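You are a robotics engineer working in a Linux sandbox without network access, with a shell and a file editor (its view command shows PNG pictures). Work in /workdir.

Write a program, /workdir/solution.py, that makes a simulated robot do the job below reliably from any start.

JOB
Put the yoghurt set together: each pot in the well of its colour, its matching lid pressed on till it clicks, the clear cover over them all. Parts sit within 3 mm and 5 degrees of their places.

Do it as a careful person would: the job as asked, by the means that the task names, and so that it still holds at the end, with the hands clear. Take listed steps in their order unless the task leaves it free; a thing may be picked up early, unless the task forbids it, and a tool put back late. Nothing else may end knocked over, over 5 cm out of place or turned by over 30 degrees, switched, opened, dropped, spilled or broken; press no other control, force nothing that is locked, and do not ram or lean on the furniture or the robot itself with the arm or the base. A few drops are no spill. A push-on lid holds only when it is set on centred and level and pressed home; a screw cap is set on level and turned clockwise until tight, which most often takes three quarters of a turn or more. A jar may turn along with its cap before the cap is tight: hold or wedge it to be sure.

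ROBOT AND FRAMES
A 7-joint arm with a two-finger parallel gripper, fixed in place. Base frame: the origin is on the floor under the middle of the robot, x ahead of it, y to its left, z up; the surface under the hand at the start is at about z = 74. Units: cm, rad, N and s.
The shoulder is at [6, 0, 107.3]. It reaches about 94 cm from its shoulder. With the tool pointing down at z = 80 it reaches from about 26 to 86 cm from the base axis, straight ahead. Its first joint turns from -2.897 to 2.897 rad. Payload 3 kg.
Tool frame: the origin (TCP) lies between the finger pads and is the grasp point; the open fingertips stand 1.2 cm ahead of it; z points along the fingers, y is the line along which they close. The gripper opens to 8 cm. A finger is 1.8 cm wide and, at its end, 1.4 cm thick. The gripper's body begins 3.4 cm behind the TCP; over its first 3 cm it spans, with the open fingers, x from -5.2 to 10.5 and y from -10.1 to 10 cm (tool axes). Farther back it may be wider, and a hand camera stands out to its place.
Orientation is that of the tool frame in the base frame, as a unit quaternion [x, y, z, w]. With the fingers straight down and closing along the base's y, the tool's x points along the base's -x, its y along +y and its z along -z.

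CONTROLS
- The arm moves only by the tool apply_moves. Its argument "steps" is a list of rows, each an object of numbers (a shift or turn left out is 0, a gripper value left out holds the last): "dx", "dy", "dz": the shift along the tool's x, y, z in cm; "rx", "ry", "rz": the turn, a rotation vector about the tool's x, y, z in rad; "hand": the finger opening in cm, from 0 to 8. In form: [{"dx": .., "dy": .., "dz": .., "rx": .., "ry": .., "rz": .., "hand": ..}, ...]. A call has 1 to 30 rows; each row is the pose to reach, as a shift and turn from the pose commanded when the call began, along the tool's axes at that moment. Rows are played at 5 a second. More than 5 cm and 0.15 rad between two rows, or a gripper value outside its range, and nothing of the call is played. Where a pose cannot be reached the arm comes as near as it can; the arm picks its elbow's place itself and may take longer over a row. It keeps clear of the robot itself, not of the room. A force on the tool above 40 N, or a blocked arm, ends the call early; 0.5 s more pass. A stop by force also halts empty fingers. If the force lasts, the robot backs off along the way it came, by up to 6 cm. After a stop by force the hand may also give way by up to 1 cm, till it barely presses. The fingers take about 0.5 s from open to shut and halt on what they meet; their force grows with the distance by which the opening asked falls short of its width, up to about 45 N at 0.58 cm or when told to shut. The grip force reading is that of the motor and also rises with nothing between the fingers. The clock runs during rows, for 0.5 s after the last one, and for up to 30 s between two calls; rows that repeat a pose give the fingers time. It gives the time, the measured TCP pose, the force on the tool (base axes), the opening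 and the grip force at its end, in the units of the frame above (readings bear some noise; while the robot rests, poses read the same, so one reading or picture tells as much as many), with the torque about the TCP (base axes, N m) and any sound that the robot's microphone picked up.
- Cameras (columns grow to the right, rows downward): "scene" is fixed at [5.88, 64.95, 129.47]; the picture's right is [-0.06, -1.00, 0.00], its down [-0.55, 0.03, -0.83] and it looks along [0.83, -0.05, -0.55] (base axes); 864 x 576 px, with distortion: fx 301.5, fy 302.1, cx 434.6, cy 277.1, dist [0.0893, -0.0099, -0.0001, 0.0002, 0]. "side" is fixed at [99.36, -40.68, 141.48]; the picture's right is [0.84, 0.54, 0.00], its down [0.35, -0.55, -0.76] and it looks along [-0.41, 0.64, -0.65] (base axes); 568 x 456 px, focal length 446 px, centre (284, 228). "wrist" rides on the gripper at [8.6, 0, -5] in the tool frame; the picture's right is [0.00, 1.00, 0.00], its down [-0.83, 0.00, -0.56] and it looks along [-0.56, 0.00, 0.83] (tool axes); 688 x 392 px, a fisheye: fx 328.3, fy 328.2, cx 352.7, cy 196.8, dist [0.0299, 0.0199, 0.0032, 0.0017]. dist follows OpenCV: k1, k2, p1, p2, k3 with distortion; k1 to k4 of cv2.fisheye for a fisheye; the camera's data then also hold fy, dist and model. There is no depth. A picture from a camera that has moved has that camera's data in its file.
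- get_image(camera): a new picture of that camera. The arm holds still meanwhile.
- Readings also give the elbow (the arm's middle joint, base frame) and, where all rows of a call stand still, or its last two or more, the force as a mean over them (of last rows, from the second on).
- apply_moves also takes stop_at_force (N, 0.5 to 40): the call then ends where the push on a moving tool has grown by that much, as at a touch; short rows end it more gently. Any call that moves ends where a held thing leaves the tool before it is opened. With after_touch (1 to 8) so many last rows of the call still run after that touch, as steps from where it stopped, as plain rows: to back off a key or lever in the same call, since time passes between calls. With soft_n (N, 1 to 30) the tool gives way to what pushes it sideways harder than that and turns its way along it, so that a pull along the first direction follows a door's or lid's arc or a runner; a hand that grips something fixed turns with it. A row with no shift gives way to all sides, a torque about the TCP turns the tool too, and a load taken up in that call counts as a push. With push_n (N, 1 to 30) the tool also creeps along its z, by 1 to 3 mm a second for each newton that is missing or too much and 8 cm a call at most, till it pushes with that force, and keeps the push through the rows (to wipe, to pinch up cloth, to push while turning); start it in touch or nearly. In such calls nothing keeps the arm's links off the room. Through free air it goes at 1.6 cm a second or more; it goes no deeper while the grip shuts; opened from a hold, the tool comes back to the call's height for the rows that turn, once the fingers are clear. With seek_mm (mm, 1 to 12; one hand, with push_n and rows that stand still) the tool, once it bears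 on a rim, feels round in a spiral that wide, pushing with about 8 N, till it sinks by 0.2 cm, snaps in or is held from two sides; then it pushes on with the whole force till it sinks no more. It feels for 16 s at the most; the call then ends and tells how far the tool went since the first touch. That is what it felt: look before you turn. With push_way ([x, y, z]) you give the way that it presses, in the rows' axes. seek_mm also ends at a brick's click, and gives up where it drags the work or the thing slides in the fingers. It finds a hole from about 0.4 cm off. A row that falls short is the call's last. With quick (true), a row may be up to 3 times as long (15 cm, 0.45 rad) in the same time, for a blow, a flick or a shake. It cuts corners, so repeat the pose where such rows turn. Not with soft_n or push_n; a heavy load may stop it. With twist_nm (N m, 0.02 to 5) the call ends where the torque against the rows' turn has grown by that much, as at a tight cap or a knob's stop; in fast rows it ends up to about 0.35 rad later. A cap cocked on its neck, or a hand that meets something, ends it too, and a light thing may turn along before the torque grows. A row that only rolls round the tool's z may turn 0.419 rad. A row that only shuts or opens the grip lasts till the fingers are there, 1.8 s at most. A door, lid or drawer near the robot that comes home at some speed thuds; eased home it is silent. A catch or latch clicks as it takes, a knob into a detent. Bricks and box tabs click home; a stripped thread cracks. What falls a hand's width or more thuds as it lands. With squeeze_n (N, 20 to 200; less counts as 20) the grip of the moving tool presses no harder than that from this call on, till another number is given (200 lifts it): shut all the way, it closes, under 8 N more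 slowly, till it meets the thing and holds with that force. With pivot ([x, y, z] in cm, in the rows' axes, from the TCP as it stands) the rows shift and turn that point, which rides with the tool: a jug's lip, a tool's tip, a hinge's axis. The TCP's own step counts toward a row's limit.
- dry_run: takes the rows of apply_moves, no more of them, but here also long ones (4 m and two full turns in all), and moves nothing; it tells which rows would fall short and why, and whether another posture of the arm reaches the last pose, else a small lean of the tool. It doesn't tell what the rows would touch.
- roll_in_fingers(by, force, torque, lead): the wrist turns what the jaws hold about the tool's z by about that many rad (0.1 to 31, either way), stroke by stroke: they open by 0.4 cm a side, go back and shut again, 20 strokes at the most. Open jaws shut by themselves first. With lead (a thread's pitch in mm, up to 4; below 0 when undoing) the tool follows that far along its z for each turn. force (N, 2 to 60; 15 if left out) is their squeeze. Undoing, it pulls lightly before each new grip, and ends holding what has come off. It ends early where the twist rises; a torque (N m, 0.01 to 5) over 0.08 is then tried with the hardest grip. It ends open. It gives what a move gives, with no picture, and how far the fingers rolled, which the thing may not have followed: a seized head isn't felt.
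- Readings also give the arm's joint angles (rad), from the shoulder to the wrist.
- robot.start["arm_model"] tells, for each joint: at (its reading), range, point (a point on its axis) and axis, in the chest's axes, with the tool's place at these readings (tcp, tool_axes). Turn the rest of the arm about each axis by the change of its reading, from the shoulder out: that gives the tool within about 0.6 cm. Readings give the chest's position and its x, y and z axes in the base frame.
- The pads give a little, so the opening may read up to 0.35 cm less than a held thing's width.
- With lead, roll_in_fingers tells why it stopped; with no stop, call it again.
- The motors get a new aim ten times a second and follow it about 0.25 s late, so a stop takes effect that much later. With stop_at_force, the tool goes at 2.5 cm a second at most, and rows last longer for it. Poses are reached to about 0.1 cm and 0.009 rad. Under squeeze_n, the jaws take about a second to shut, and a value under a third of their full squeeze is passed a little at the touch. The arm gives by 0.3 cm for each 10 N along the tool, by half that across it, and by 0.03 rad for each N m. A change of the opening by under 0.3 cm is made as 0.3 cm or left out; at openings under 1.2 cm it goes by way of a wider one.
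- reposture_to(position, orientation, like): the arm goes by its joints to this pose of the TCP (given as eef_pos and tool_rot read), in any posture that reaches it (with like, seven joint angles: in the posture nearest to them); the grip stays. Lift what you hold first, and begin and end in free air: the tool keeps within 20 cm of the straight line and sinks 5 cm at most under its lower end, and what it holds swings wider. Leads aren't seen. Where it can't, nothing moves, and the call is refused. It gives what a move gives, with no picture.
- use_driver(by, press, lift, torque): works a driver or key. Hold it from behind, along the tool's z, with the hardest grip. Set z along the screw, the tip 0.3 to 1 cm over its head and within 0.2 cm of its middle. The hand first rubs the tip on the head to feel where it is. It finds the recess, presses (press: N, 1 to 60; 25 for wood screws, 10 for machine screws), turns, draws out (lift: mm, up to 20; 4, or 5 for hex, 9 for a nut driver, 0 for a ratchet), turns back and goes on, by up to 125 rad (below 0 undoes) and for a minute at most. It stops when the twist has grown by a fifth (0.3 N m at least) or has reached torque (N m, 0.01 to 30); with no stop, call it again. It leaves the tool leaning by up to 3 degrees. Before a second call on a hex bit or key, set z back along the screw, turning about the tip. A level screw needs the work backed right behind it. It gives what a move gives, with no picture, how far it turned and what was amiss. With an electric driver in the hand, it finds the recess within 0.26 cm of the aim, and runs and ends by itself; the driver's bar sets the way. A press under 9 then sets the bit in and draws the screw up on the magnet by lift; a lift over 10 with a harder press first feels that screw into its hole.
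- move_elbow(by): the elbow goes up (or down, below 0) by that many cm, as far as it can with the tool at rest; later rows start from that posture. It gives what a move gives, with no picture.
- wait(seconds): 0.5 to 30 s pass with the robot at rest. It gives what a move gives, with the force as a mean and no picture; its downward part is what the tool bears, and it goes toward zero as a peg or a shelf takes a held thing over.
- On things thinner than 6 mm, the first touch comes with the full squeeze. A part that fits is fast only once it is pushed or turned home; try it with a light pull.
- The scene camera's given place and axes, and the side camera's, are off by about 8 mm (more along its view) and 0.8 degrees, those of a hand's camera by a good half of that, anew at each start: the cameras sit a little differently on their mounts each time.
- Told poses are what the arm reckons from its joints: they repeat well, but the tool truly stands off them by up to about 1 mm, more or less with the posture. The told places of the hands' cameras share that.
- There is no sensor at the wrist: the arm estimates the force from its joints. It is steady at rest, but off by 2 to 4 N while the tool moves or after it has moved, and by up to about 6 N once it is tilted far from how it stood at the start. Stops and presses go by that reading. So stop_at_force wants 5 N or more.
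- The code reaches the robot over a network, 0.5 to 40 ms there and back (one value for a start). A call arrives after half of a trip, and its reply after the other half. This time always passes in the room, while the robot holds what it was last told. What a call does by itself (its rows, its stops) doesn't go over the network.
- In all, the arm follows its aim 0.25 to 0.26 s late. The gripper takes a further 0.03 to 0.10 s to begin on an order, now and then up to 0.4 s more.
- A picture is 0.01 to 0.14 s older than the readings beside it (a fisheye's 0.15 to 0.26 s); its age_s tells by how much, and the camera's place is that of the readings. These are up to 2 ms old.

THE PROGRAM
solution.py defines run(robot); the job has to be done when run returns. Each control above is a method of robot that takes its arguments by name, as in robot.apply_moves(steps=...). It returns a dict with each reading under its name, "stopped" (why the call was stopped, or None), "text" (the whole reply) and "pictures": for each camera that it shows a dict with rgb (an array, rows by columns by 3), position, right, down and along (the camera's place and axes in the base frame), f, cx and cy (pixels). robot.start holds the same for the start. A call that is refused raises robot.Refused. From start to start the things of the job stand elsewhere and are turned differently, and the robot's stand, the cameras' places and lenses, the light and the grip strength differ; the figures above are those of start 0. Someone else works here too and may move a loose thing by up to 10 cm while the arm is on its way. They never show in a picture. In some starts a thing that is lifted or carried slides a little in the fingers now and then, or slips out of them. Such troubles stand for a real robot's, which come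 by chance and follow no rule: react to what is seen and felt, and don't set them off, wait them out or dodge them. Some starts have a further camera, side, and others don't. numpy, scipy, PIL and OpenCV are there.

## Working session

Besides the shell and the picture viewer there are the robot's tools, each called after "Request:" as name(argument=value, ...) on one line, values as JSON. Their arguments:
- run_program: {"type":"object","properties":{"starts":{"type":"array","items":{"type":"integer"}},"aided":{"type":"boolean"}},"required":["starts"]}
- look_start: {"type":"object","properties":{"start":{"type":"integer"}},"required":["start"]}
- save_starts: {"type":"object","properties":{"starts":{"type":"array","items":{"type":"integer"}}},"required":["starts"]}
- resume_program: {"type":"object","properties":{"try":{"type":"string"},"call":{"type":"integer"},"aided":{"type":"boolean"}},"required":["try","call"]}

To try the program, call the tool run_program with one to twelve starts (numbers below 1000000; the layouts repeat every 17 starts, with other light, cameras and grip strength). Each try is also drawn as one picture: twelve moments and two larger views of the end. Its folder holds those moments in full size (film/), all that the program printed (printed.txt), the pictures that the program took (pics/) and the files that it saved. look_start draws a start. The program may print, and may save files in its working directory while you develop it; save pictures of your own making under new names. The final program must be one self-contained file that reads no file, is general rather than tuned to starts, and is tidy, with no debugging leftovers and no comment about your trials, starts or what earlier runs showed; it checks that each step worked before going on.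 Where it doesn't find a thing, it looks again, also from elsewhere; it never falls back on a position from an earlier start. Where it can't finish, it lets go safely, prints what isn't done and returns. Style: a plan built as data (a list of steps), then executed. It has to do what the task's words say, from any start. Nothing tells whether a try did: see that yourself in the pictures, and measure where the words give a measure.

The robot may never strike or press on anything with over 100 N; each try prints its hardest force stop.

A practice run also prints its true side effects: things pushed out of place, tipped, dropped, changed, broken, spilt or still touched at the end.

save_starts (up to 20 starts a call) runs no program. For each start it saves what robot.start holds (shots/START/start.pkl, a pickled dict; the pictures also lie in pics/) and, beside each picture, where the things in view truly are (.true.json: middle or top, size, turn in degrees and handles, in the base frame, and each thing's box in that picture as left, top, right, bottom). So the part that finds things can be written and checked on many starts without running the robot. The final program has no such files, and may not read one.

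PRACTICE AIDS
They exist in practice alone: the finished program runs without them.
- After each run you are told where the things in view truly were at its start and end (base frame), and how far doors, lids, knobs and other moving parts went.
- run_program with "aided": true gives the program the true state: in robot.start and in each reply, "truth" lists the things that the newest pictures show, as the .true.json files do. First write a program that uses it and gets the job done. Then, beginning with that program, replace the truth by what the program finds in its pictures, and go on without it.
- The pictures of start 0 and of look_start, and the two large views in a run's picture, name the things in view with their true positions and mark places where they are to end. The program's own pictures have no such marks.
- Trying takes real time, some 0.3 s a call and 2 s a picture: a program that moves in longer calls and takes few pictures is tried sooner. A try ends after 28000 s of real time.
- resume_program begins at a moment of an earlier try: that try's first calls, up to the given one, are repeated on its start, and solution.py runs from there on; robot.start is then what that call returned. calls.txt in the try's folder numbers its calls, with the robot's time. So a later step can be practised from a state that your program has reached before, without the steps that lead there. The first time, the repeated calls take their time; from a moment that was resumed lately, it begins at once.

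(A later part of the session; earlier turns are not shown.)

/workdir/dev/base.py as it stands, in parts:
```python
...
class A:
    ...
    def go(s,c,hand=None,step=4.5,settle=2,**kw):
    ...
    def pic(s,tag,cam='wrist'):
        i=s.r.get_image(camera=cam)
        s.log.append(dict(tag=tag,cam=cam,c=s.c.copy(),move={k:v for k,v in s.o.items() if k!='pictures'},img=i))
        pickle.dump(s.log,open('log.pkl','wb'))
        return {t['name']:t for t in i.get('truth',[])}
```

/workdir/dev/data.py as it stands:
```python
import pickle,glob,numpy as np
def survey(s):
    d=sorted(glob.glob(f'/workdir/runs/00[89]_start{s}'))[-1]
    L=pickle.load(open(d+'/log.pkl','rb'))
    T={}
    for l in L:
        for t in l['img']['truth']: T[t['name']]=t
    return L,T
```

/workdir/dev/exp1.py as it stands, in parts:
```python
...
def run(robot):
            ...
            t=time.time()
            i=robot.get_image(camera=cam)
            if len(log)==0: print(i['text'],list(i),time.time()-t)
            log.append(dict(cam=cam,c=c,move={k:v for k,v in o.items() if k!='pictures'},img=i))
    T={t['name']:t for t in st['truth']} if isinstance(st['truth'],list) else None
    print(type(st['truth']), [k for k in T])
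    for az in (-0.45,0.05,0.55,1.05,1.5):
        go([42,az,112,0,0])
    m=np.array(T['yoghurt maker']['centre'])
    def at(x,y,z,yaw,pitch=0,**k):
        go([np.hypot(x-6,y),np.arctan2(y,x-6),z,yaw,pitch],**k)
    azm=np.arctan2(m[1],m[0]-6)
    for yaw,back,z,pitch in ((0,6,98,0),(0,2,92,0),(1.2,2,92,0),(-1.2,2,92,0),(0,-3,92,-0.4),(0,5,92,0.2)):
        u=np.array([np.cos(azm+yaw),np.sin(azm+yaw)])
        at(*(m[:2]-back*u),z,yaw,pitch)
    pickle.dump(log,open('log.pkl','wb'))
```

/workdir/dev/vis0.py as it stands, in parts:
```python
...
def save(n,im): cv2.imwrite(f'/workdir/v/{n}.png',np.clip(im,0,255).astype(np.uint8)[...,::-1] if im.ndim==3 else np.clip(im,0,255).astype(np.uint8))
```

View /workdir/v/layouts.png

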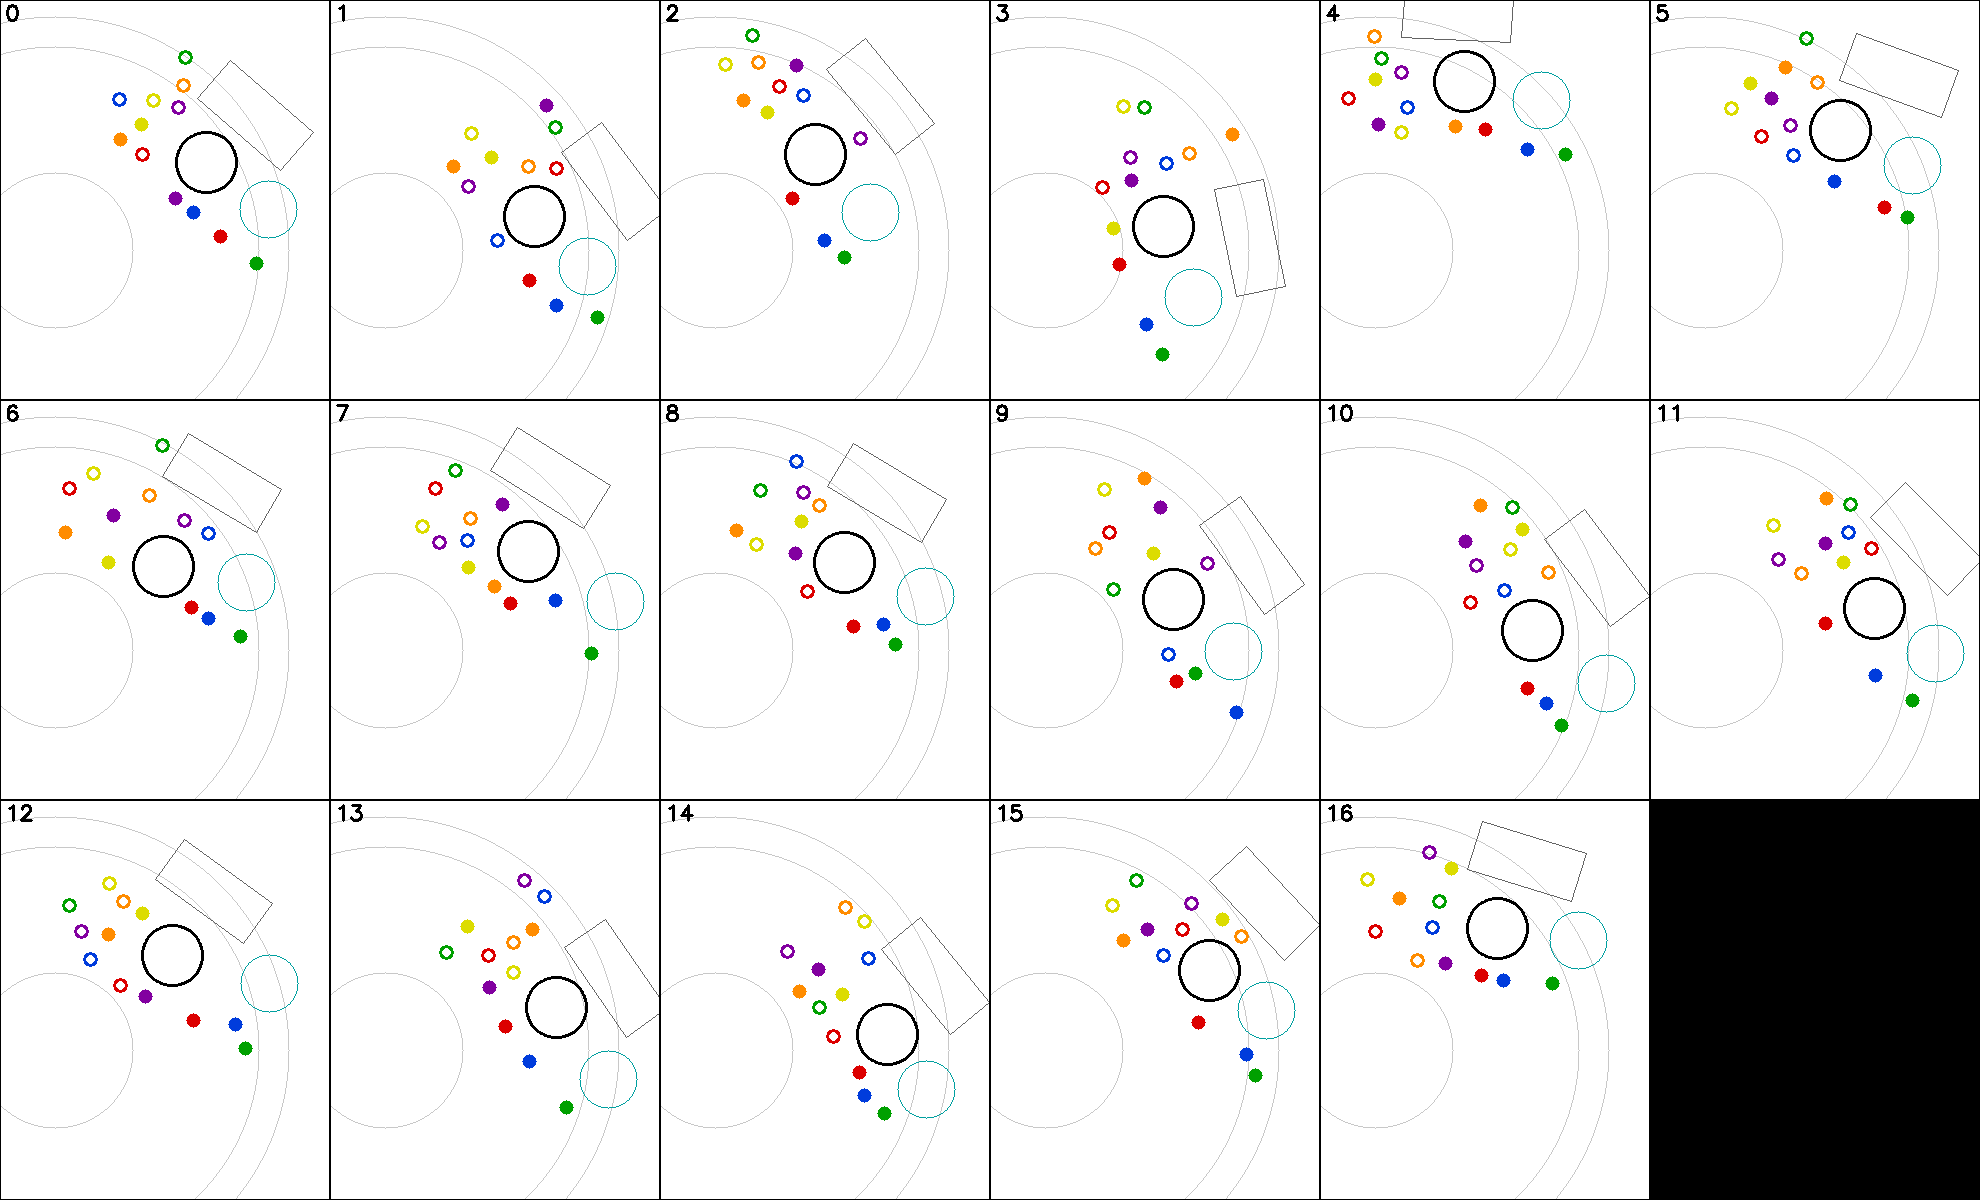

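```bash
cd /workdir; python - <<'E'
import sys; sys.path.insert(0,'/workdir/dev')
from vis0 import *
L=pickle.load(open('runs/006_start8/log.pkl','rb'))
print([(i,l['tag'],l['cam']) for i,l in enumerate(L)])
im=lambda i:list(L[i]['img']['pictures'].values())[0]['rgb']
want=[]
for tag in ('hover pot','lifted','over well','hover lid','on pot','pressed'):
    want.append([i for i,l in enumerate(L) if l['tag'].startswith(tag) and l['cam']=='wrist'][0])
print(want)
save('a',np.vstack([np.hstack([im(i) for i in want[j*2:j*2+2]]) for j in range(3)]))
E
```

```text
[(0, 'hover pot', 'wrist'), (1, 'hover pot2', 'wrist'), (2, 'around pot', 'wrist'), (3, 'gripped', 'wrist'), (4, 'lifted', 'wrist'), (5, 'over well', 'wrist'), (6, 'over well2', 'wrist'), (7, 's', 'side'), (8, 'in well', 'wrist'), (9, 'placed', 'wrist'), (10, 'hover pot', 'wrist'), (11, 'hover pot2', 'wrist'), (12, 'around pot', 'wrist'), (13, 'gripped', 'wrist'), (14, 'lifted', 'wrist'), (15, 'over well', 'wrist'), (16, 'over well2', 'wrist'), (17, 's', 'side'), (18, 'in well', 'wrist'), (19, 'placed', 'wrist'), (20, 'hover lid', 'wrist'), (21, 'hover lid2', 'wrist'), (22, 'around lid', 'wrist'), (23, 'gripped', 'wrist'), (24, 'lifted', 'wrist'), (25, 'over well', 'wrist'), (26, 'over well2', 'wrist'), (27, 's', 'side'), (28, 'on pot', 'wrist'), (29, 'pressed', 'wrist'), (30, 'placed', 'wrist'), (31, 'hover lid', 'wrist'), (32, 'hover lid2', 'wrist'), (33, 'around lid', 'wrist'), (34, 'gripped', 'wrist'), (35, 'lifted', 'wrist'), (36, 'over well', 'wrist'), (37, 'over well2', 'wrist'), (38, 's', 'side'), (39, 'on pot', 'wrist'), (40, 'pressed', 'wrist'), (41, 'placed', 'wrist')]
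[0, 4, 5, 20, 28, 29]
```

View /workdir/v/a.png

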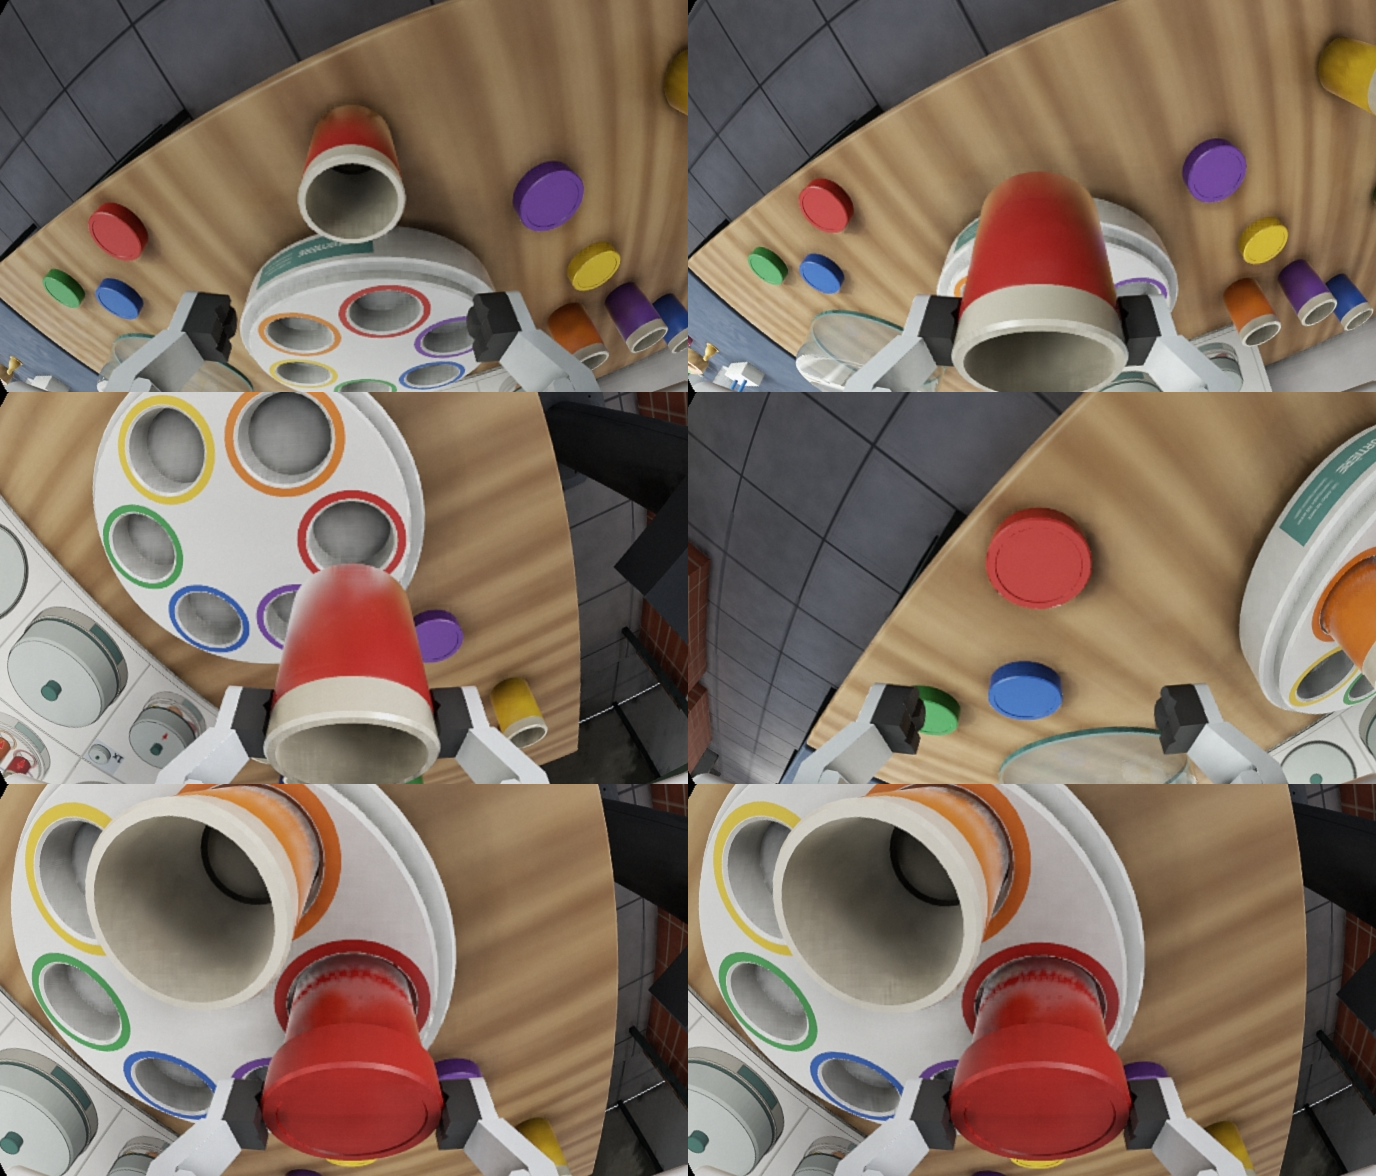

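```bash
cd /workdir; python - <<'E'
import sys; sys.path.insert(0,'/workdir/dev')
from data import *
R=lambda t:np.hypot(t['centre'][0]-6,t['centre'][1])
allT={}
for s in range(17):
    L,T=survey(s); allT[s]=T
    print(s,'dome %.1f'%R(T['clear dome cover']),T['clear dome cover']['centre'][:2],'maker %.1f'%R(T['yoghurt maker']),{n.replace(' stoneware','').replace(' pot lid','L'):round(R(t),1) for n,t in T.items() if R(t)>77.5 and 'pot' in n})
pickle.dump(allT,open('dev/truth.pkl','wb'))
for z in (75.7,80,83,86,92):
    print(z,[ (p,round(np.sqrt(71.93**2-(z+20.7*np.cos(p)-8.8*np.sin(p)-107.3)**2)+20.7*np.sin(p)+8.8*np.cos(p),1)) for p in (0,.1,.2,.3,.4,.5,.6,.7,.8,.9,1.0)])
E
```

```text
0 dome 83.5 [88.0, 15.5] maker 67.1 {'orange pot': np.float64(80.0), 'green pot': np.float64(89.4), 'greenL': np.float64(77.6)}
1 dome 77.9 [83.6, -6.5] maker 58.9 {'green pot': np.float64(80.7), 'greenL': np.float64(85.5), 'purpleL': np.float64(83.1)}
2 dome 61.3 [65.6, 14.3] maker 53.2 {'green pot': np.float64(83.6)}
3 dome 59.5 [62.7, -18.2] maker 46.1 {'orangeL': np.float64(84.5)}
4 dome 85.9 [69.9, 57.4] maker 73.4 {'orange pot': np.float64(82.3), 'greenL': np.float64(81.7)}
5 dome 85.8 [85.4, 32.5] maker 69.2 {'green pot': np.float64(90.1), 'greenL': np.float64(78.7)}
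6 dome 77.9 [79.5, 25.9] maker 52.6 {'green pot': np.float64(88.8)}
7 dome 90.6 [94.6, 18.8] maker 66.7 {'greenL': np.float64(79.0)}
8 dome 83.5 [86.9, 20.5] maker 59.8 {'blue pot': np.float64(78.9)}
9 dome 72.1 [78.1, -0.4] maker 52.9 {}
10 dome 89.7 [94.8, -12.9] maker 60.7 {}
11 dome 88.5 [94.5, -1.5] maker 67.0 {'green pot': np.float64(79.1), 'greenL': np.float64(82.0)}
12 dome 85.9 [88.1, 25.4] maker 58.0 {}
13 dome 86.7 [91.9, -11.4] maker 67.8 {'blue pot': np.float64(84.9), 'purple pot': np.float64(84.5)}
14 dome 82.4 [87.0, -15.3] maker 66.6 {}
15 dome 86.2 [90.9, 15.2] maker 70.1 {'orange pot': np.float64(87.1), 'purple pot': np.float64(79.6), 'yellowL': np.float64(84.4), 'greenL': np.float64(81.4)}
16 dome 88.8 [84.1, 42.3] maker 66.2 {'purple pot': np.float64(78.8)}
75.7 [(0, np.float64(79.9)), (0.1, np.float64(81.8)), (0.2, np.float64(83.5)), (0.3, np.float64(85.0)), (0.4, np.float64(86.3)), (0.5, np.float64(87.4)), (0.6, np.float64(88.2)), (0.7, np.float64(88.7)), (0.8, np.float64(89.0)), (0.9, np.float64(88.9)), (1.0, np.float64(88.5))]
80 [(0, np.float64(80.4)), (0.1, np.float64(82.4)), (0.2, np.float64(84.1)), (0.3, np.float64(85.7)), (0.4, np.float64(87.1)), (0.5, np.float64(88.3)), (0.6, np.float64(89.3)), (0.7, np.float64(89.9)), (0.8, np.float64(90.3)), (0.9, np.float64(90.4)), (1.0, np.float64(90.1))]
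83 [(0, np.float64(80.6)), (0.1, np.float64(82.6)), (0.2, np.float64(84.4)), (0.3, np.float64(86.1)), (0.4, np.float64(87.6)), (0.5, np.float64(88.8)), (0.6, np.float64(89.8)), (0.7, np.float64(90.6)), (0.8, np.float64(91.1)), (0.9, np.float64(91.2)), (1.0, np.float64(91.1))]
86 [(0, np.float64(80.7)), (0.1, np.float64(82.7)), (0.2, np.float64(84.6)), (0.3, np.float64(86.3)), (0.4, np.float64(87.9)), (0.5, np.float64(89.2)), (0.6, np.float64(90.3)), (0.7, np.float64(91.1)), (0.8, np.float64(91.7)), (0.9, np.float64(92.0)), (1.0, np.float64(91.9))]
92 [(0, np.float64(80.5)), (0.1, np.float64(82.6)), (0.2, np.float64(84.6)), (0.3, np.float64(86.4)), (0.4, np.float64(88.1)), (0.5, np.float64(89.6)), (0.6, np.float64(90.8)), (0.7, np.float64(91.8)), (0.8, np.float64(92.5)), (0.9, np.float64(93.0)), (1.0, np.float64(93.2))]
```

```bash
cd /workdir; cat dev/base.py > solution.py; cat >> solution.py <<'E'
def run(robot):
    a=A(robot); T={t['name']:t for t in robot.start['truth']}
    cyl=lambda t:(np.hypot(t['centre'][0]-6,t['centre'][1]),np.arctan2(t['centre'][1],t['centre'][0]-6))
    c=a.c.copy(); c[2]=110; a.go(c)
    for az in (1.1,0.6,0.1):
        a.go([55,az,110,0,0]); T.update(a.pic('s'))
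    rm,am=cyl(T['yoghurt maker'])
    rd,ad=cyl(T['clear dome cover'])
    rp,ap=cyl(T['green stoneware pot'])
    if rp>88:
        P=0.8
        a.go([60,ap,105,np.pi,0.3])
        a.go([rp-8,ap,90,np.pi,P]); a.pic('hover pot')
        a.go([rp-3,ap,86,np.pi,P],step=2); a.pic('hover pot'); a.pic('sc','scene')
        a.go([rp-.5,ap,80.2,np.pi,P],step=1); a.pic('around pot')
        a.go(a.c,hand=0); a.pic('gripped'); a.pic('sc','scene')
        a.go([rp-.5,ap,81.2,np.pi,P],step=1)
        a.go([rp-3,ap,91,np.pi,P],step=2); a.pic('lifted')
        a.go([rp-3,ap,80.5,np.pi,P],step=2)
        a.z(79.5,stop_at_force=6,step=.3); a.go(a.c,hand=8); a.go([rp-10,ap,90,np.pi,P],step=2)
        print(a.pic('x')['green stoneware pot'])
        a.go([60,ap,105,np.pi,0.3])
    P=0.75
    a.go([60,ad,105,np.pi,0.3])
    a.go([rd-9,ad,93,np.pi,P]); a.pic('hover dome')
    a.go([rd-3,ad,87,np.pi,P],step=2); a.pic('hover dome'); a.pic('sc','scene')
    a.go([rd-.3,ad,83.3,np.pi,P],step=1); a.pic('around knob')
    a.go(a.c,hand=0); print(a.pic('gripped').get('clear dome cover'))
    a.go([rd-.3,ad,85,np.pi,P],step=1)
    a.go([rd-2,ad,95,np.pi,P],step=2); print(a.pic('lifted').get('clear dome cover')); a.pic('sc','scene')
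    a.go([rm-.3,am,95,np.pi,P],step=3); print(a.pic('over').get('clear dome cover')); a.pic('sc','scene')
    a.z(90,step=2); a.z(85,stop_at_force=8,step=.3);  print(a.pic('on').get('clear dome cover'))
    a.go(a.c,hand=8); a.z(100); print(a.pic('done'))
    a.go([rm,am,103,np.pi,0]); a.pic('top')
    a.go([rm,am,103,np.pi/2,0]); a.pic('top')
E
```

```text
(no output)
```

Request:
run_program(starts=[5,7], aided=true)

```text
start 5: the program ran to its end; ended at 66 s after 55 calls; force stops 0; side effects: none; picture: runs/010_start5/film.png
truly, at the start (base frame, cm): yoghurt maker middle [57.8, 45.9, 76.7], turned -31.0 degrees; red stoneware pot middle [27.5, 43.8, 77.5], turned 89.0 degrees; orange stoneware pot middle [49.2, 64.3, 77.5], turned -34.0 degrees; yellow stoneware pot middle [16.1, 54.3, 77.5], turned -78.0 degrees; green stoneware pot middle [44.7, 81.4, 77.5], turned 51.0 degrees; blue stoneware pot middle [39.8, 36.2, 77.5], turned -127.0 degrees; purple stoneware pot middle [38.5, 47.9, 77.5], turned 119.0 degrees; clear dome cover middle [85.4, 32.5, 78.9], turned -37.0 degrees; red pot lid middle [74.9, 16.3, 74.7], turned -9.0 degrees; orange pot lid middle [36.7, 70.1, 74.7], turned 164.0 degrees; yellow pot lid middle [23.4, 64.2, 74.7], turned -68.0 degrees; green pot lid middle [83.7, 12.6, 74.7], turned 61.0 degrees; blue pot lid middle [55.5, 26.3, 74.7], turned 56.0 degrees; purple pot lid middle [31.4, 58.2, 74.7], turned 53.0 degrees
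truly, at the end (base frame, cm): yoghurt maker middle [57.8, 45.9, 76.7], turned -31.0 degrees; red stoneware pot middle [27.5, 43.8, 77.5], turned 89.0 degrees; orange stoneware pot middle [49.2, 64.3, 77.5], turned -34.0 degrees; yellow stoneware pot middle [16.1, 54.3, 77.5], turned -78.0 degrees; green stoneware pot middle [43.6, 79.2, 77.5], turned 51.0 degrees; blue stoneware pot middle [39.8, 36.2, 77.5], turned -127.0 degrees; purple stoneware pot middle [38.5, 47.9, 77.5], turned 119.0 degrees; clear dome cover middle [57.8, 45.9, 83.4], turned -17.0 degrees; red pot lid middle [74.9, 16.3, 74.7], turned -9.0 degrees; orange pot lid middle [36.7, 70.1, 74.7], turned 164.0 degrees; yellow pot lid middle [23.4, 64.2, 74.7], turned -68.0 degrees; green pot lid middle [83.7, 12.6, 74.7], turned 61.0 degrees; blue pot lid middle [55.5, 26.3, 74.7], turned 56.0 degrees; purple pot lid middle [31.4, 58.2, 74.7], turned 53.0 degrees; leaflet middle [80.4, 67.2, 87.3], turned -20.0 degrees
e pot': {'name': 'orange stoneware pot', 'centre': [49.2, 64.3, 77.5], 'size': [5.0, 5.0, 7.0], 'yaw': -34.0, 'tilt': 0, 'foot_top_z': [74.0, 81.0]}, 'yellow stoneware pot': {'name': 'yellow stoneware pot', 'centre': [16.1, 54.3, 77.5], 'size': [5.0, 5.0, 7.0], 'yaw': -78.0, 'tilt': 0, 'foot_top_z': [74.0, 81.0]}, 'green stoneware pot': {'name': 'green stoneware pot', 'centre': [43.6, 79.2, 77.5], 'size': [5.0, 5.0, 7.0], 'yaw': 51.0, 'tilt': 0, 'foot_top_z': [74.0, 81.0]}, 'blue stoneware pot': {'name': 'blue stoneware pot', 'centre': [39.8, 36.2, 77.5], 'size': [5.0, 5.0, 7.0], 'yaw': -127.0, 'tilt': 0, 'foot_top_z': [74.0, 81.0]}, 'purple stoneware pot': {'name': 'purple stoneware pot', 'centre': [38.5, 47.9, 77.5], 'size': [5.0, 5.0, 7.0], 'yaw': 119.0, 'tilt': 0, 'foot_top_z':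 [74.0, 81.0]}, 'clear dome cover': {'name': 'clear dome cover', 'centre': [57.8, 45.9, 83.4], 'size': [22.7, 22.7, 9.8], 'yaw': -17.0, 'tilt': 0, 'foot_top_z': [78.5, 88.3]}, 'red pot lid': {'name': 'red pot lid', 'centre': [74.9, 16.3, 74.7], 'size': [5.6, 5.6, 1.5], 'yaw': -9.0, 'tilt': 0, 'foot_top_z': [74.0, 75.5]}, 'orange pot lid': {'name': 'orange pot lid', 'centre': [36.7, 70.1, 74.7], 'size': [5.6, 5.6, 1.5], 'yaw': 164.0, 'tilt': 0, 'foot_top_z': [74.0, 75.5]}, 'yellow pot lid': {'name': 'yellow pot lid', 'centre': [23.4, 64.2, 74.7], 'size': [5.6, 5.6, 1.5], 'yaw': -68.0, 'tilt': 0, 'foot_top_z': [74.0, 75.5]}, 'green pot lid': {'name': 'green pot lid', 'centre': [83.7, 12.6, 74.7], 'size': [5.6, 5.6, 1.5], 'yaw': 61.0, 'tilt': 0, 'foot_top_z': [74.0, 75.5]}, 'blue pot lid': {'name': 'blue pot lid', 'centre': [55.5, 26.3, 74.7], 'size': [5.6, 5.6, 1.5], 'yaw': 56.0, 'tilt': 0, 'foot_top_z': [74.0, 75.5]}, 'purple pot lid': {'name': 'purple pot lid', 'centre': [31.4, 58.2, 74.7], 'size': [5.6, 5.6, 1.5], 'yaw': 53.0, 'tilt': 0, 'foot_top_z': [74.0, 75.5]}, 'leaflet': {'name': 'leaflet', 'centre': [80.4, 67.2, 87.3], 'size': [42.0, 19.3, 26.5], 'yaw': -20.0, 'tilt': 0, 'foot_top_z': [74.0, 100.5]}}
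t63.0 [ 69.21   0.73 103.     3.14   0.  ] {} pos [57.81, 45.9, 102.96] err [ 0.01  0.   -0.04] [ 0.003 -0.001  0.001] F [0.1, 0.2, -0.5] g 7.96 0.1 [0.501, 0.499, 0.281, 1.497, -0.143, 1.169, -3.06] None {'mean force': [-0.22, 0.14, -0.55]}
t66.4 [ 69.21   0.73 103.     1.57   0.  ] {} pos [57.86, 45.95, 103.03] err [0.06 0.05 0.03] [-0.003 -0.001  0.001] F [-0.7, 0.3, 0.8] g 7.96 0.1 [0.66, 0.487, 0.082, 1.494, -0.04, 1.168, -1.546] None {'mean force': [-0.62, 0.38, 0.66]}

start 7: the program ran to its end; ended at 42 s after 34 calls; force stops 0; side effects: none; picture: runs/010_start7/film.png
truly, at the start (base frame, cm): yoghurt maker middle [61.0, 37.8, 76.7], turned -28.0 degrees; red stoneware pot middle [25.3, 62.1, 77.5], turned 45.0 degrees; orange stoneware pot middle [38.7, 50.7, 77.5], turned 39.0 degrees; yellow stoneware pot middle [20.0, 47.5, 77.5], turned -101.0 degrees; green stoneware pot middle [32.8, 68.9, 77.5], turned -79.0 degrees; blue stoneware pot middle [37.4, 42.2, 77.5], turned -32.0 degrees; purple stoneware pot middle [26.9, 41.5, 77.5], turned -169.0 degrees; clear dome cover middle [94.6, 18.8, 78.9], turned 134.0 degrees; red pot lid middle [54.1, 17.9, 74.7], turned -28.0 degrees; orange pot lid middle [47.8, 24.4, 74.7], turned -35.0 degrees; yellow pot lid middle [37.8, 31.6, 74.7], turned 51.0 degrees; green pot lid middle [85.0, -1.4, 74.7], turned -147.0 degrees; blue pot lid middle [71.5, 19.1, 74.7], turned -15.0 degrees; purple pot lid middle [51.0, 56.1, 74.7], turned -146.0 degrees
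truly, at the end (base frame, cm): yoghurt maker middle [61.0, 37.8, 76.7], turned -28.0 degrees; red stoneware pot middle [25.3, 62.1, 77.5], turned 45.0 degrees; orange stoneware pot middle [38.7, 50.7, 77.5], turned 39.0 degrees; yellow stoneware pot middle [20.0, 47.5, 77.5], turned -101.0 degrees; green stoneware pot middle [32.8, 68.9, 77.5], turned -79.0 degrees; blue stoneware pot middle [37.4, 42.2, 77.5], turned -32.0 degrees; purple stoneware pot middle [26.9, 41.5, 77.5], turned -169.0 degrees; clear dome cover middle [61.0, 37.9, 83.4], turned 156.0 degrees; red pot lid middle [54.1, 17.9, 74.7], turned -28.0 degrees; orange pot lid middle [47.8, 24.4, 74.7], turned -35.0 degrees; yellow pot lid middle [37.8, 31.6, 74.7], turned 51.0 degrees; green pot lid middle [85.0, -1.4, 74.7], turned -147.0 degrees; blue pot lid middle [71.5, 19.1, 74.7], turned -15.0 degrees; purple pot lid middle [51.0, 56.1, 74.7], turned -146.0 degrees; leaflet middle [69.4, 66.2, 87.3], turned -32.0 degrees
{'name': 'orange stoneware pot', 'centre': [38.7, 50.7, 77.5], 'size': [5.0, 5.0, 7.0], 'yaw': 39.0, 'tilt': 0, 'foot_top_z': [74.0, 81.0]}, 'yellow stoneware pot': {'name': 'yellow stoneware pot', 'centre': [20.0, 47.5, 77.5], 'size': [5.0, 5.0, 7.0], 'yaw': -101.0, 'tilt': 0, 'foot_top_z': [74.0, 81.0]}, 'green stoneware pot': {'name': 'green stoneware pot', 'centre': [32.8, 68.9, 77.5], 'size': [5.0, 5.0, 7.0], 'yaw': -79.0, 'tilt': 0, 'foot_top_z': [74.0, 81.0]}, 'blue stoneware pot': {'name': 'blue stoneware pot', 'centre': [37.4, 42.2, 77.5], 'size': [5.0, 5.0, 7.0], 'yaw': -32.0, 'tilt': 0, 'foot_top_z': [74.0, 81.0]}, 'purple stoneware pot': {'name': 'purple stoneware pot', 'centre': [26.9, 41.5, 77.5], 'size': [5.0, 5.0, 7.0], 'yaw': -169.0, 'tilt': 0, 'foot_top_z': [74.0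, 81.0]}, 'clear dome cover': {'name': 'clear dome cover', 'centre': [61.0, 37.9, 83.4], 'size': [22.7, 22.7, 9.8], 'yaw': 156.0, 'tilt': 0, 'foot_top_z': [78.5, 88.3]}, 'red pot lid': {'name': 'red pot lid', 'centre': [54.1, 17.9, 74.7], 'size': [5.6, 5.6, 1.5], 'yaw': -28.0, 'tilt': 0, 'foot_top_z': [74.0, 75.5]}, 'orange pot lid': {'name': 'orange pot lid', 'centre': [47.8, 24.4, 74.7], 'size': [5.6, 5.6, 1.5], 'yaw': -35.0, 'tilt': 0, 'foot_top_z': [74.0, 75.5]}, 'yellow pot lid': {'name': 'yellow pot lid', 'centre': [37.8, 31.6, 74.7], 'size': [5.6, 5.6, 1.5], 'yaw': 51.0, 'tilt': 0, 'foot_top_z': [74.0, 75.5]}, 'green pot lid': {'name': 'green pot lid', 'centre': [85.0, -1.4, 74.7], 'size': [5.6, 5.6, 1.5], 'yaw': -147.0, 'tilt': 0, 'foot_top_z': [74.0, 75.5]}, 'blue pot lid': {'name': 'blue pot lid', 'centre': [71.5, 19.1, 74.7], 'size': [5.6, 5.6, 1.5], 'yaw': -15.0, 'tilt': 0, 'foot_top_z': [74.0, 75.5]}, 'purple pot lid': {'name': 'purple pot lid', 'centre': [51.0, 56.1, 74.7], 'size': [5.6, 5.6, 1.5], 'yaw': -146.0, 'tilt': 0, 'foot_top_z': [74.0, 75.5]}, 'leaflet': {'name': 'leaflet', 'centre': [69.4, 66.2, 87.3], 'size': [42.0, 19.3, 26.5], 'yaw': -32.0, 'tilt': 0, 'foot_top_z': [74.0, 100.5]}}
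t38.7 [ 66.74   0.6  103.     3.14   0.  ] {} pos [61.05, 37.78, 102.96] err [ 0.05 -0.02 -0.04] [ 0.004 -0.001  0.001] F [1.2, 0.9, 0.0] g 8.0 0.1 [0.637, 0.4, -0.042, 1.628, 0.023, 1.114, -3.154] None {'mean force': [0.95, 1.0, -0.19]}
t42.1 [ 66.74   0.6  103.     1.57   0.  ] {} pos [61.05, 37.79, 103.01] err [ 0.05 -0.01  0.01] [-0.001 -0.002 -0.001] F [-0.2, -0.6, -1.4] g 8.0 0.0 [0.812, 0.41, -0.248, 1.625, 0.11, 1.122, -1.639] None {'mean force': [-0.08, -0.61, -1.39]}
```

```bash
cd /workdir; grep '^t' runs/010_start5/printed.txt | sed -n 6,27p | cut -c1-215; echo; grep -h "^{'name" runs/010_start[57]/printed.txt | cut -c1-170;  grep '^t' runs/010_start7/printed.txt | sed -n 6,14p | cut -c1-215; python - <<'E'
import sys; sys.path.insert(0,'/workdir/dev')
from vis0 import *
L=pickle.load(open('runs/010_start5/log.pkl','rb'))
print([(i,l['tag'],l['cam']) for i,l in enumerate(L)])
im=lambda i:list(L[i]['img']['pictures'].values())[0]['rgb']
want=[3,7,11,12,16,18,21,22]
save('a',np.vstack([np.hstack([cv2.resize(im(i),(688,392)) for i in want[j*2:j*2+2]]) for j in range(4)]))
E
```

```text
t16.1 [ 60.     1.13 105.     3.14   0.3 ] {} pos [31.82, 54.12, 105.0] err [ 0.06 -0.07  0.  ] [-0.     0.001  0.   ] F [-0.8, -0.3, -0.3] g 7.99 0.2 [0.771, 0.049, 0.356, 2.166, -0.026, 0.628, -3.124] None {'mean 
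t18.2 [82.13  1.13 90.    3.14  0.8 ] {} pos [41.25, 74.1, 89.95] err [-0.02 -0.07 -0.05] [0.001 0.001 0.003] F [-2.4, -1.8, -1.0] g 7.99 0.0 [1.049, 0.876, 0.031, 1.524, -0.442, -0.063, -2.756] None {'mean force': 
t19.9 [87.13  1.13 86.    3.14  0.8 ] {} pos [43.47, 78.65, 85.96] err [ 0.06 -0.04 -0.04] [0.001 0.001 0.003] F [-1.6, -0.7, -0.5] g 7.99 0.1 [1.035, 1.129, 0.093, 1.164, -0.361, 0.054, -2.876] None {'mean force': 
t22.4 [89.63  1.13 80.2   3.14  0.8 ] {} pos [44.51, 80.91, 80.17] err [ 0.02 -0.04 -0.03] [0.004 0.002 0.001] F [-1.9, 0.2, -0.2] g 7.99 0.0 [1.038, 1.443, 0.159, 0.733, -0.347, 0.176, -2.958] None {'mean force': [
t23.7 [89.63  1.13 80.2   3.14  0.8 ] {} pos [44.51, 80.91, 80.17] err [ 0.02 -0.04 -0.03] [0.004 0.002 0.001] F [-1.9, 0.3, -0.1] g 4.9 36.5 [1.038, 1.443, 0.159, 0.733, -0.347, 0.176, -2.958] None {'mean force': [
t25.1 [89.63  1.13 81.2   3.14  0.8 ] {} pos [44.49, 80.92, 81.22] err [ 0.   -0.03  0.02] [0.001 0.001 0.003] F [-0.8, 0.1, -1.7] g 4.9 36.1 [1.035, 1.403, 0.155, 0.782, -0.354, 0.169, -2.946] None {'mean force': [
t27.2 [87.13  1.13 91.    3.14  0.8 ] {} pos [43.43, 78.67, 91.02] err [ 0.02 -0.02  0.02] [0.001 0.001 0.003] F [-1.0, -0.8, -1.8] g 4.9 35.8 [1.019, 1.023, 0.117, 1.227, -0.358, 0.101, -2.889] None {'mean force': 
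t29.4 [87.13  1.13 80.5   3.14  0.8 ] {} pos [43.4, 78.64, 80.48] err [-0.01 -0.05 -0.02] [0.004 0.002 0.001] F [-1.4, -0.5, -1.8] g 4.9 36.1 [1.042, 1.269, 0.082, 1.051, -0.386, 0.026, -2.852] None {'mean force': [
t30.8 [87.13  1.13 79.5   3.14  0.8 ] {'stop_at_force': 6} pos [43.41, 78.71, 80.19] err [-0.    0.02  0.69] [0.001 0.001 0.003] F [-1.6, -0.8, 0.2] g 4.9 36.3 [1.042, 1.281, 0.084, 1.037, -0.391, 0.028, -2.85] stop
t32.0 [87.15  1.13 80.19  3.14  0.8 ] {} pos [43.41, 78.71, 80.18] err [ 0.    0.   -0.01] [ 0.002 -0.     0.002] F [-1.1, -0.2, -0.8] g 7.99 0.1 [1.042, 1.281, 0.084, 1.037, -0.391, 0.028, -2.85] None {'mean force'
t34.3 [80.13  1.13 90.    3.14  0.8 ] {} pos [40.36, 72.35, 89.98] err [-0.05 -0.02 -0.02] [0.004 0.002 0.001] F [-1.5, -0.9, -0.1] g 7.99 0.1 [1.077, 0.822, -0.012, 1.621, -0.457, -0.115, -2.719] None {'mean force'
t36.4 [ 60.     1.13 105.     3.14   0.3 ] {} pos [31.79, 54.16, 104.97] err [ 0.03 -0.03 -0.03] [0.001 0.002 0.001] F [-1.1, -0.3, -0.4] g 7.99 0.1 [0.674, 0.052, 0.454, 2.166, -0.035, 0.627, -3.117] None {'mean fo
t39.4 [ 60.     0.39 105.     3.14   0.3 ] {} pos [61.63, 22.71, 104.94] err [ 0.1  -0.02 -0.06] [ 0.001 -0.003 -0.002] F [-0.3, -0.3, 0.1] g 7.99 0.2 [0.279, 0.052, 0.108, 2.157, -0.007, 0.635, -3.142] None {'mean 
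t41.3 [76.79  0.39 93.    3.14  0.75] {} pos [77.14, 29.12, 92.95] err [ 0.07  0.03 -0.05] [ 0.001  0.002 -0.003] F [-0.8, 0.6, 0.2] g 7.99 0.0 [0.361, 0.667, 0.009, 1.803, -0.154, -0.08, -3.011] None {'mean force':
t43.2 [82.79  0.39 87.    3.14  0.75] {} pos [82.67, 31.39, 86.91] err [ 0.05  0.03 -0.09] [ 0.001  0.002 -0.003] F [-0.8, -0.3, -0.1] g 7.99 0.1 [0.367, 0.948, 0.014, 1.461, -0.096, -0.017, -3.065] None {'mean forc
t45.3 [85.49  0.39 83.3   3.14  0.75] {} pos [85.16, 32.41, 83.23] err [ 0.04  0.02 -0.07] [ 0.001  0.002 -0.003] F [-0.7, 0.4, 0.1] g 7.99 0.1 [0.361, 1.117, 0.024, 1.239, -0.108, 0.031, -3.061] None {'mean force':
t46.8 [85.49  0.39 83.3   3.14  0.75] {} pos [85.18, 32.41, 83.24] err [ 0.06  0.02 -0.06] [ 0.001  0.002 -0.003] F [-1.1, 0.5, 0.2] g 3.5 35.4 [0.363, 1.119, 0.023, 1.239, -0.108, 0.033, -3.06] None {'mean force': 
t48.2 [85.49  0.39 85.    3.14  0.75] {} pos [85.17, 32.45, 84.92] err [ 0.05  0.06 -0.08] [ 0.001  0.002 -0.003] F [-0.5, 0.0, -2.6] g 3.5 35.5 [0.36, 1.08, 0.026, 1.264, -0.115, 0.047, -3.054] None {'mean force': 
t50.3 [83.79  0.39 95.    3.14  0.75] {} pos [83.59, 31.8, 94.91] err [ 0.04  0.06 -0.09] [ 0.001  0.002 -0.003] F [-0.4, 0.8, -3.3] g 3.5 35.6 [0.356, 0.822, 0.033, 1.456, -0.093, 0.112, -3.075] None {'mean force':
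t53.5 [68.91  0.73 95.    3.14  0.75] {} pos [57.62, 45.67, 94.94] err [ 0.04 -0.03 -0.06] [ 0.001  0.001 -0.004] F [-1.3, 0.5, -2.6] g 3.5 35.6 [0.735, 0.447, -0.058, 2.131, -0.255, -0.195, -2.908] None {'mean forc
t55.2 [68.91  0.73 90.    3.14  0.75] {} pos [57.62, 45.7, 89.95] err [ 0.04 -0.   -0.05] [ 0.001  0.001 -0.004] F [-1.5, -0.1, -2.0] g 3.5 35.0 [0.782, 0.564, -0.112, 2.108, -0.248, -0.291, -2.894] None {'mean forc
t57.8 [68.91  0.73 85.    3.14  0.75] {'stop_at_force': 8} pos [57.65, 45.75, 87.73] err [0.07 0.05 2.73] [ 0.003  0.004 -0.004] F [-1.4, -1.5, 1.0] g 3.5 35.6 [0.801, 0.62, -0.131, 2.089, -0.244, -0.33, -2.883] sto

{'name': 'green stoneware pot', 'centre': [43.6, 79.2, 77.5], 'size': [5.0, 5.0, 7.0], 'yaw': 51.0, 'tilt': 0, 'foot_top_z': [74.0, 81.0]}
{'name': 'clear dome cover', 'centre': [85.4, 32.5, 78.9], 'size': [22.7, 22.7, 9.8], 'yaw': -37.0, 'tilt': 0, 'foot_top_z': [74.0, 83.8]}
{'name': 'clear dome cover', 'centre': [83.8, 31.9, 90.6], 'size': [22.7, 22.7, 9.8], 'yaw': -37.0, 'tilt': 0, 'foot_top_z': [85.7, 95.5]}
{'name': 'clear dome cover', 'centre': [57.8, 45.9, 90.6], 'size': [22.7, 22.7, 9.8], 'yaw': -17.0, 'tilt': 0, 'foot_top_z': [85.7, 95.5]}
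{'name': 'clear dome cover', 'centre': [57.8, 45.9, 83.4], 'size': [22.7, 22.7, 9.8], 'yaw': -17.0, 'tilt': 0, 'foot_top_z': [78.5, 88.3]}
{'name': 'clear dome cover', 'centre': [94.6, 18.8, 78.9], 'size': [22.7, 22.7, 9.8], 'yaw': 134.0, 'tilt': 0, 'foot_top_z': [74.0, 83.8]}
{'name': 'clear dome cover', 'centre': [92.9, 18.5, 90.6], 'size': [22.7, 22.7, 9.8], 'yaw': 134.0, 'tilt': 0, 'foot_top_z': [85.6, 95.5]}
{'name': 'clear dome cover', 'centre': [61.0, 37.8, 90.6], 'size': [22.7, 22.7, 9.8], 'yaw': 156.0, 'tilt': 0, 'foot_top_z': [85.6, 95.6]}
{'name': 'clear dome cover', 'centre': [61.0, 37.9, 83.4], 'size': [22.7, 22.7, 9.8], 'yaw': 156.0, 'tilt': 0, 'foot_top_z': [78.5, 88.3]}
t16.5 [81.57  0.21 93.    3.14  0.75] {} pos [85.81, 16.95, 93.02] err [0.01 0.02 0.02] [ 0.001 -0.005 -0.002] F [-0.1, 2.0, -0.6] g 8.0 0.0 [0.264, 0.789, -0.042, 1.571, 0.195, 0.038, -3.302] None {'mean force': [0
t18.4 [87.57  0.21 87.    3.14  0.75] {} pos [91.61, 18.21, 87.01] err [-0.06  0.03  0.01] [ 0.001 -0.005 -0.002] F [-0.4, 0.4, -1.2] g 8.0 0.0 [0.255, 1.112, -0.052, 1.136, 0.155, 0.148, -3.248] None {'mean force':
t20.4 [90.27  0.21 83.3   3.14  0.75] {} pos [94.29, 18.77, 83.29] err [-0.02  0.03 -0.01] [ 0.001 -0.005 -0.002] F [-0.9, 1.7, 0.1] g 8.0 0.1 [0.243, 1.381, -0.065, 0.73, 0.126, 0.286, -3.206] None {'mean force': [
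t21.9 [90.27  0.21 83.3   3.14  0.75] {} pos [94.29, 18.77, 83.3] err [-0.02  0.03  0.  ] [ 0.001 -0.005 -0.002] F [-0.5, 1.5, 0.0] g 3.48 31.7 [0.243, 1.381, -0.066, 0.731, 0.126, 0.286, -3.204] None {'mean force':
t23.3 [90.27  0.21 85.    3.14  0.75] {} pos [94.36, 18.79, 84.96] err [ 0.05  0.05 -0.04] [ 0.001 -0.005 -0.002] F [0.2, 1.4, -4.3] g 3.48 30.9 [0.243, 1.326, -0.063, 0.787, 0.122, 0.284, -3.206] None {'mean force'
t25.4 [88.57  0.21 95.    3.14  0.75] {} pos [92.63, 18.43, 94.95] err [-0.01  0.05 -0.05] [ 0.003  0.002 -0.003] F [-1.3, 1.9, -2.7] g 3.48 30.4 [0.271, 1.004, -0.084, 1.124, 0.166, 0.269, -3.243] None {'mean force
t29.2 [66.44  0.6  95.    3.14  0.75] {} pos [60.75, 37.68, 94.98] err [-0.    0.05 -0.02] [-0.004  0.001  0.   ] F [0.2, 0.5, -2.3] g 3.48 30.7 [0.604, 0.393, 0.019, 2.231, 0.099, -0.232, -3.229] None {'mean force'
t30.8 [66.44  0.6  90.    3.14  0.75] {} pos [60.77, 37.7, 90.0] err [0.02 0.07 0.  ] [-0.005  0.001  0.002] F [-1.0, 1.4, -3.0] g 3.48 30.7 [0.595, 0.513, 0.024, 2.206, 0.07, -0.328, -3.204] None {'mean force': [-0
t33.5 [66.44  0.6  85.    3.14  0.75] {'stop_at_force': 8} pos [60.75, 37.69, 87.78] err [-0.    0.06  2.78] [ 0.     0.003 -0.   ] F [-1.0, 0.8, -1.2] g 3.48 30.5 [0.583, 0.571, 0.03, 2.192, 0.044, -0.374, -3.189] 
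[(0, 's', 'wrist'), (1, 's', 'wrist'), (2, 's', 'wrist'), (3, 'hover pot', 'wrist'), (4, 'hover pot', 'wrist'), (5, 'sc', 'scene'), (6, 'around pot', 'wrist'), (7, 'gripped', 'wrist'), (8, 'sc', 'scene'), (9, 'lifted', 'wrist'), (10, 'x', 'wrist'), (11, 'hover dome', 'wrist'), (12, 'hover dome', 'wrist'), (13, 'sc', 'scene'), (14, 'around knob', 'wrist'), (15, 'gripped', 'wrist'), (16, 'lifted', 'wrist'), (17, 'sc', 'scene'), (18, 'over', 'wrist'), (19, 'sc', 'scene'), (20, 'on', 'wrist'), (21, 'done', 'wrist'), (22, 'top', 'wrist'), (23, 'top', 'wrist')]
```

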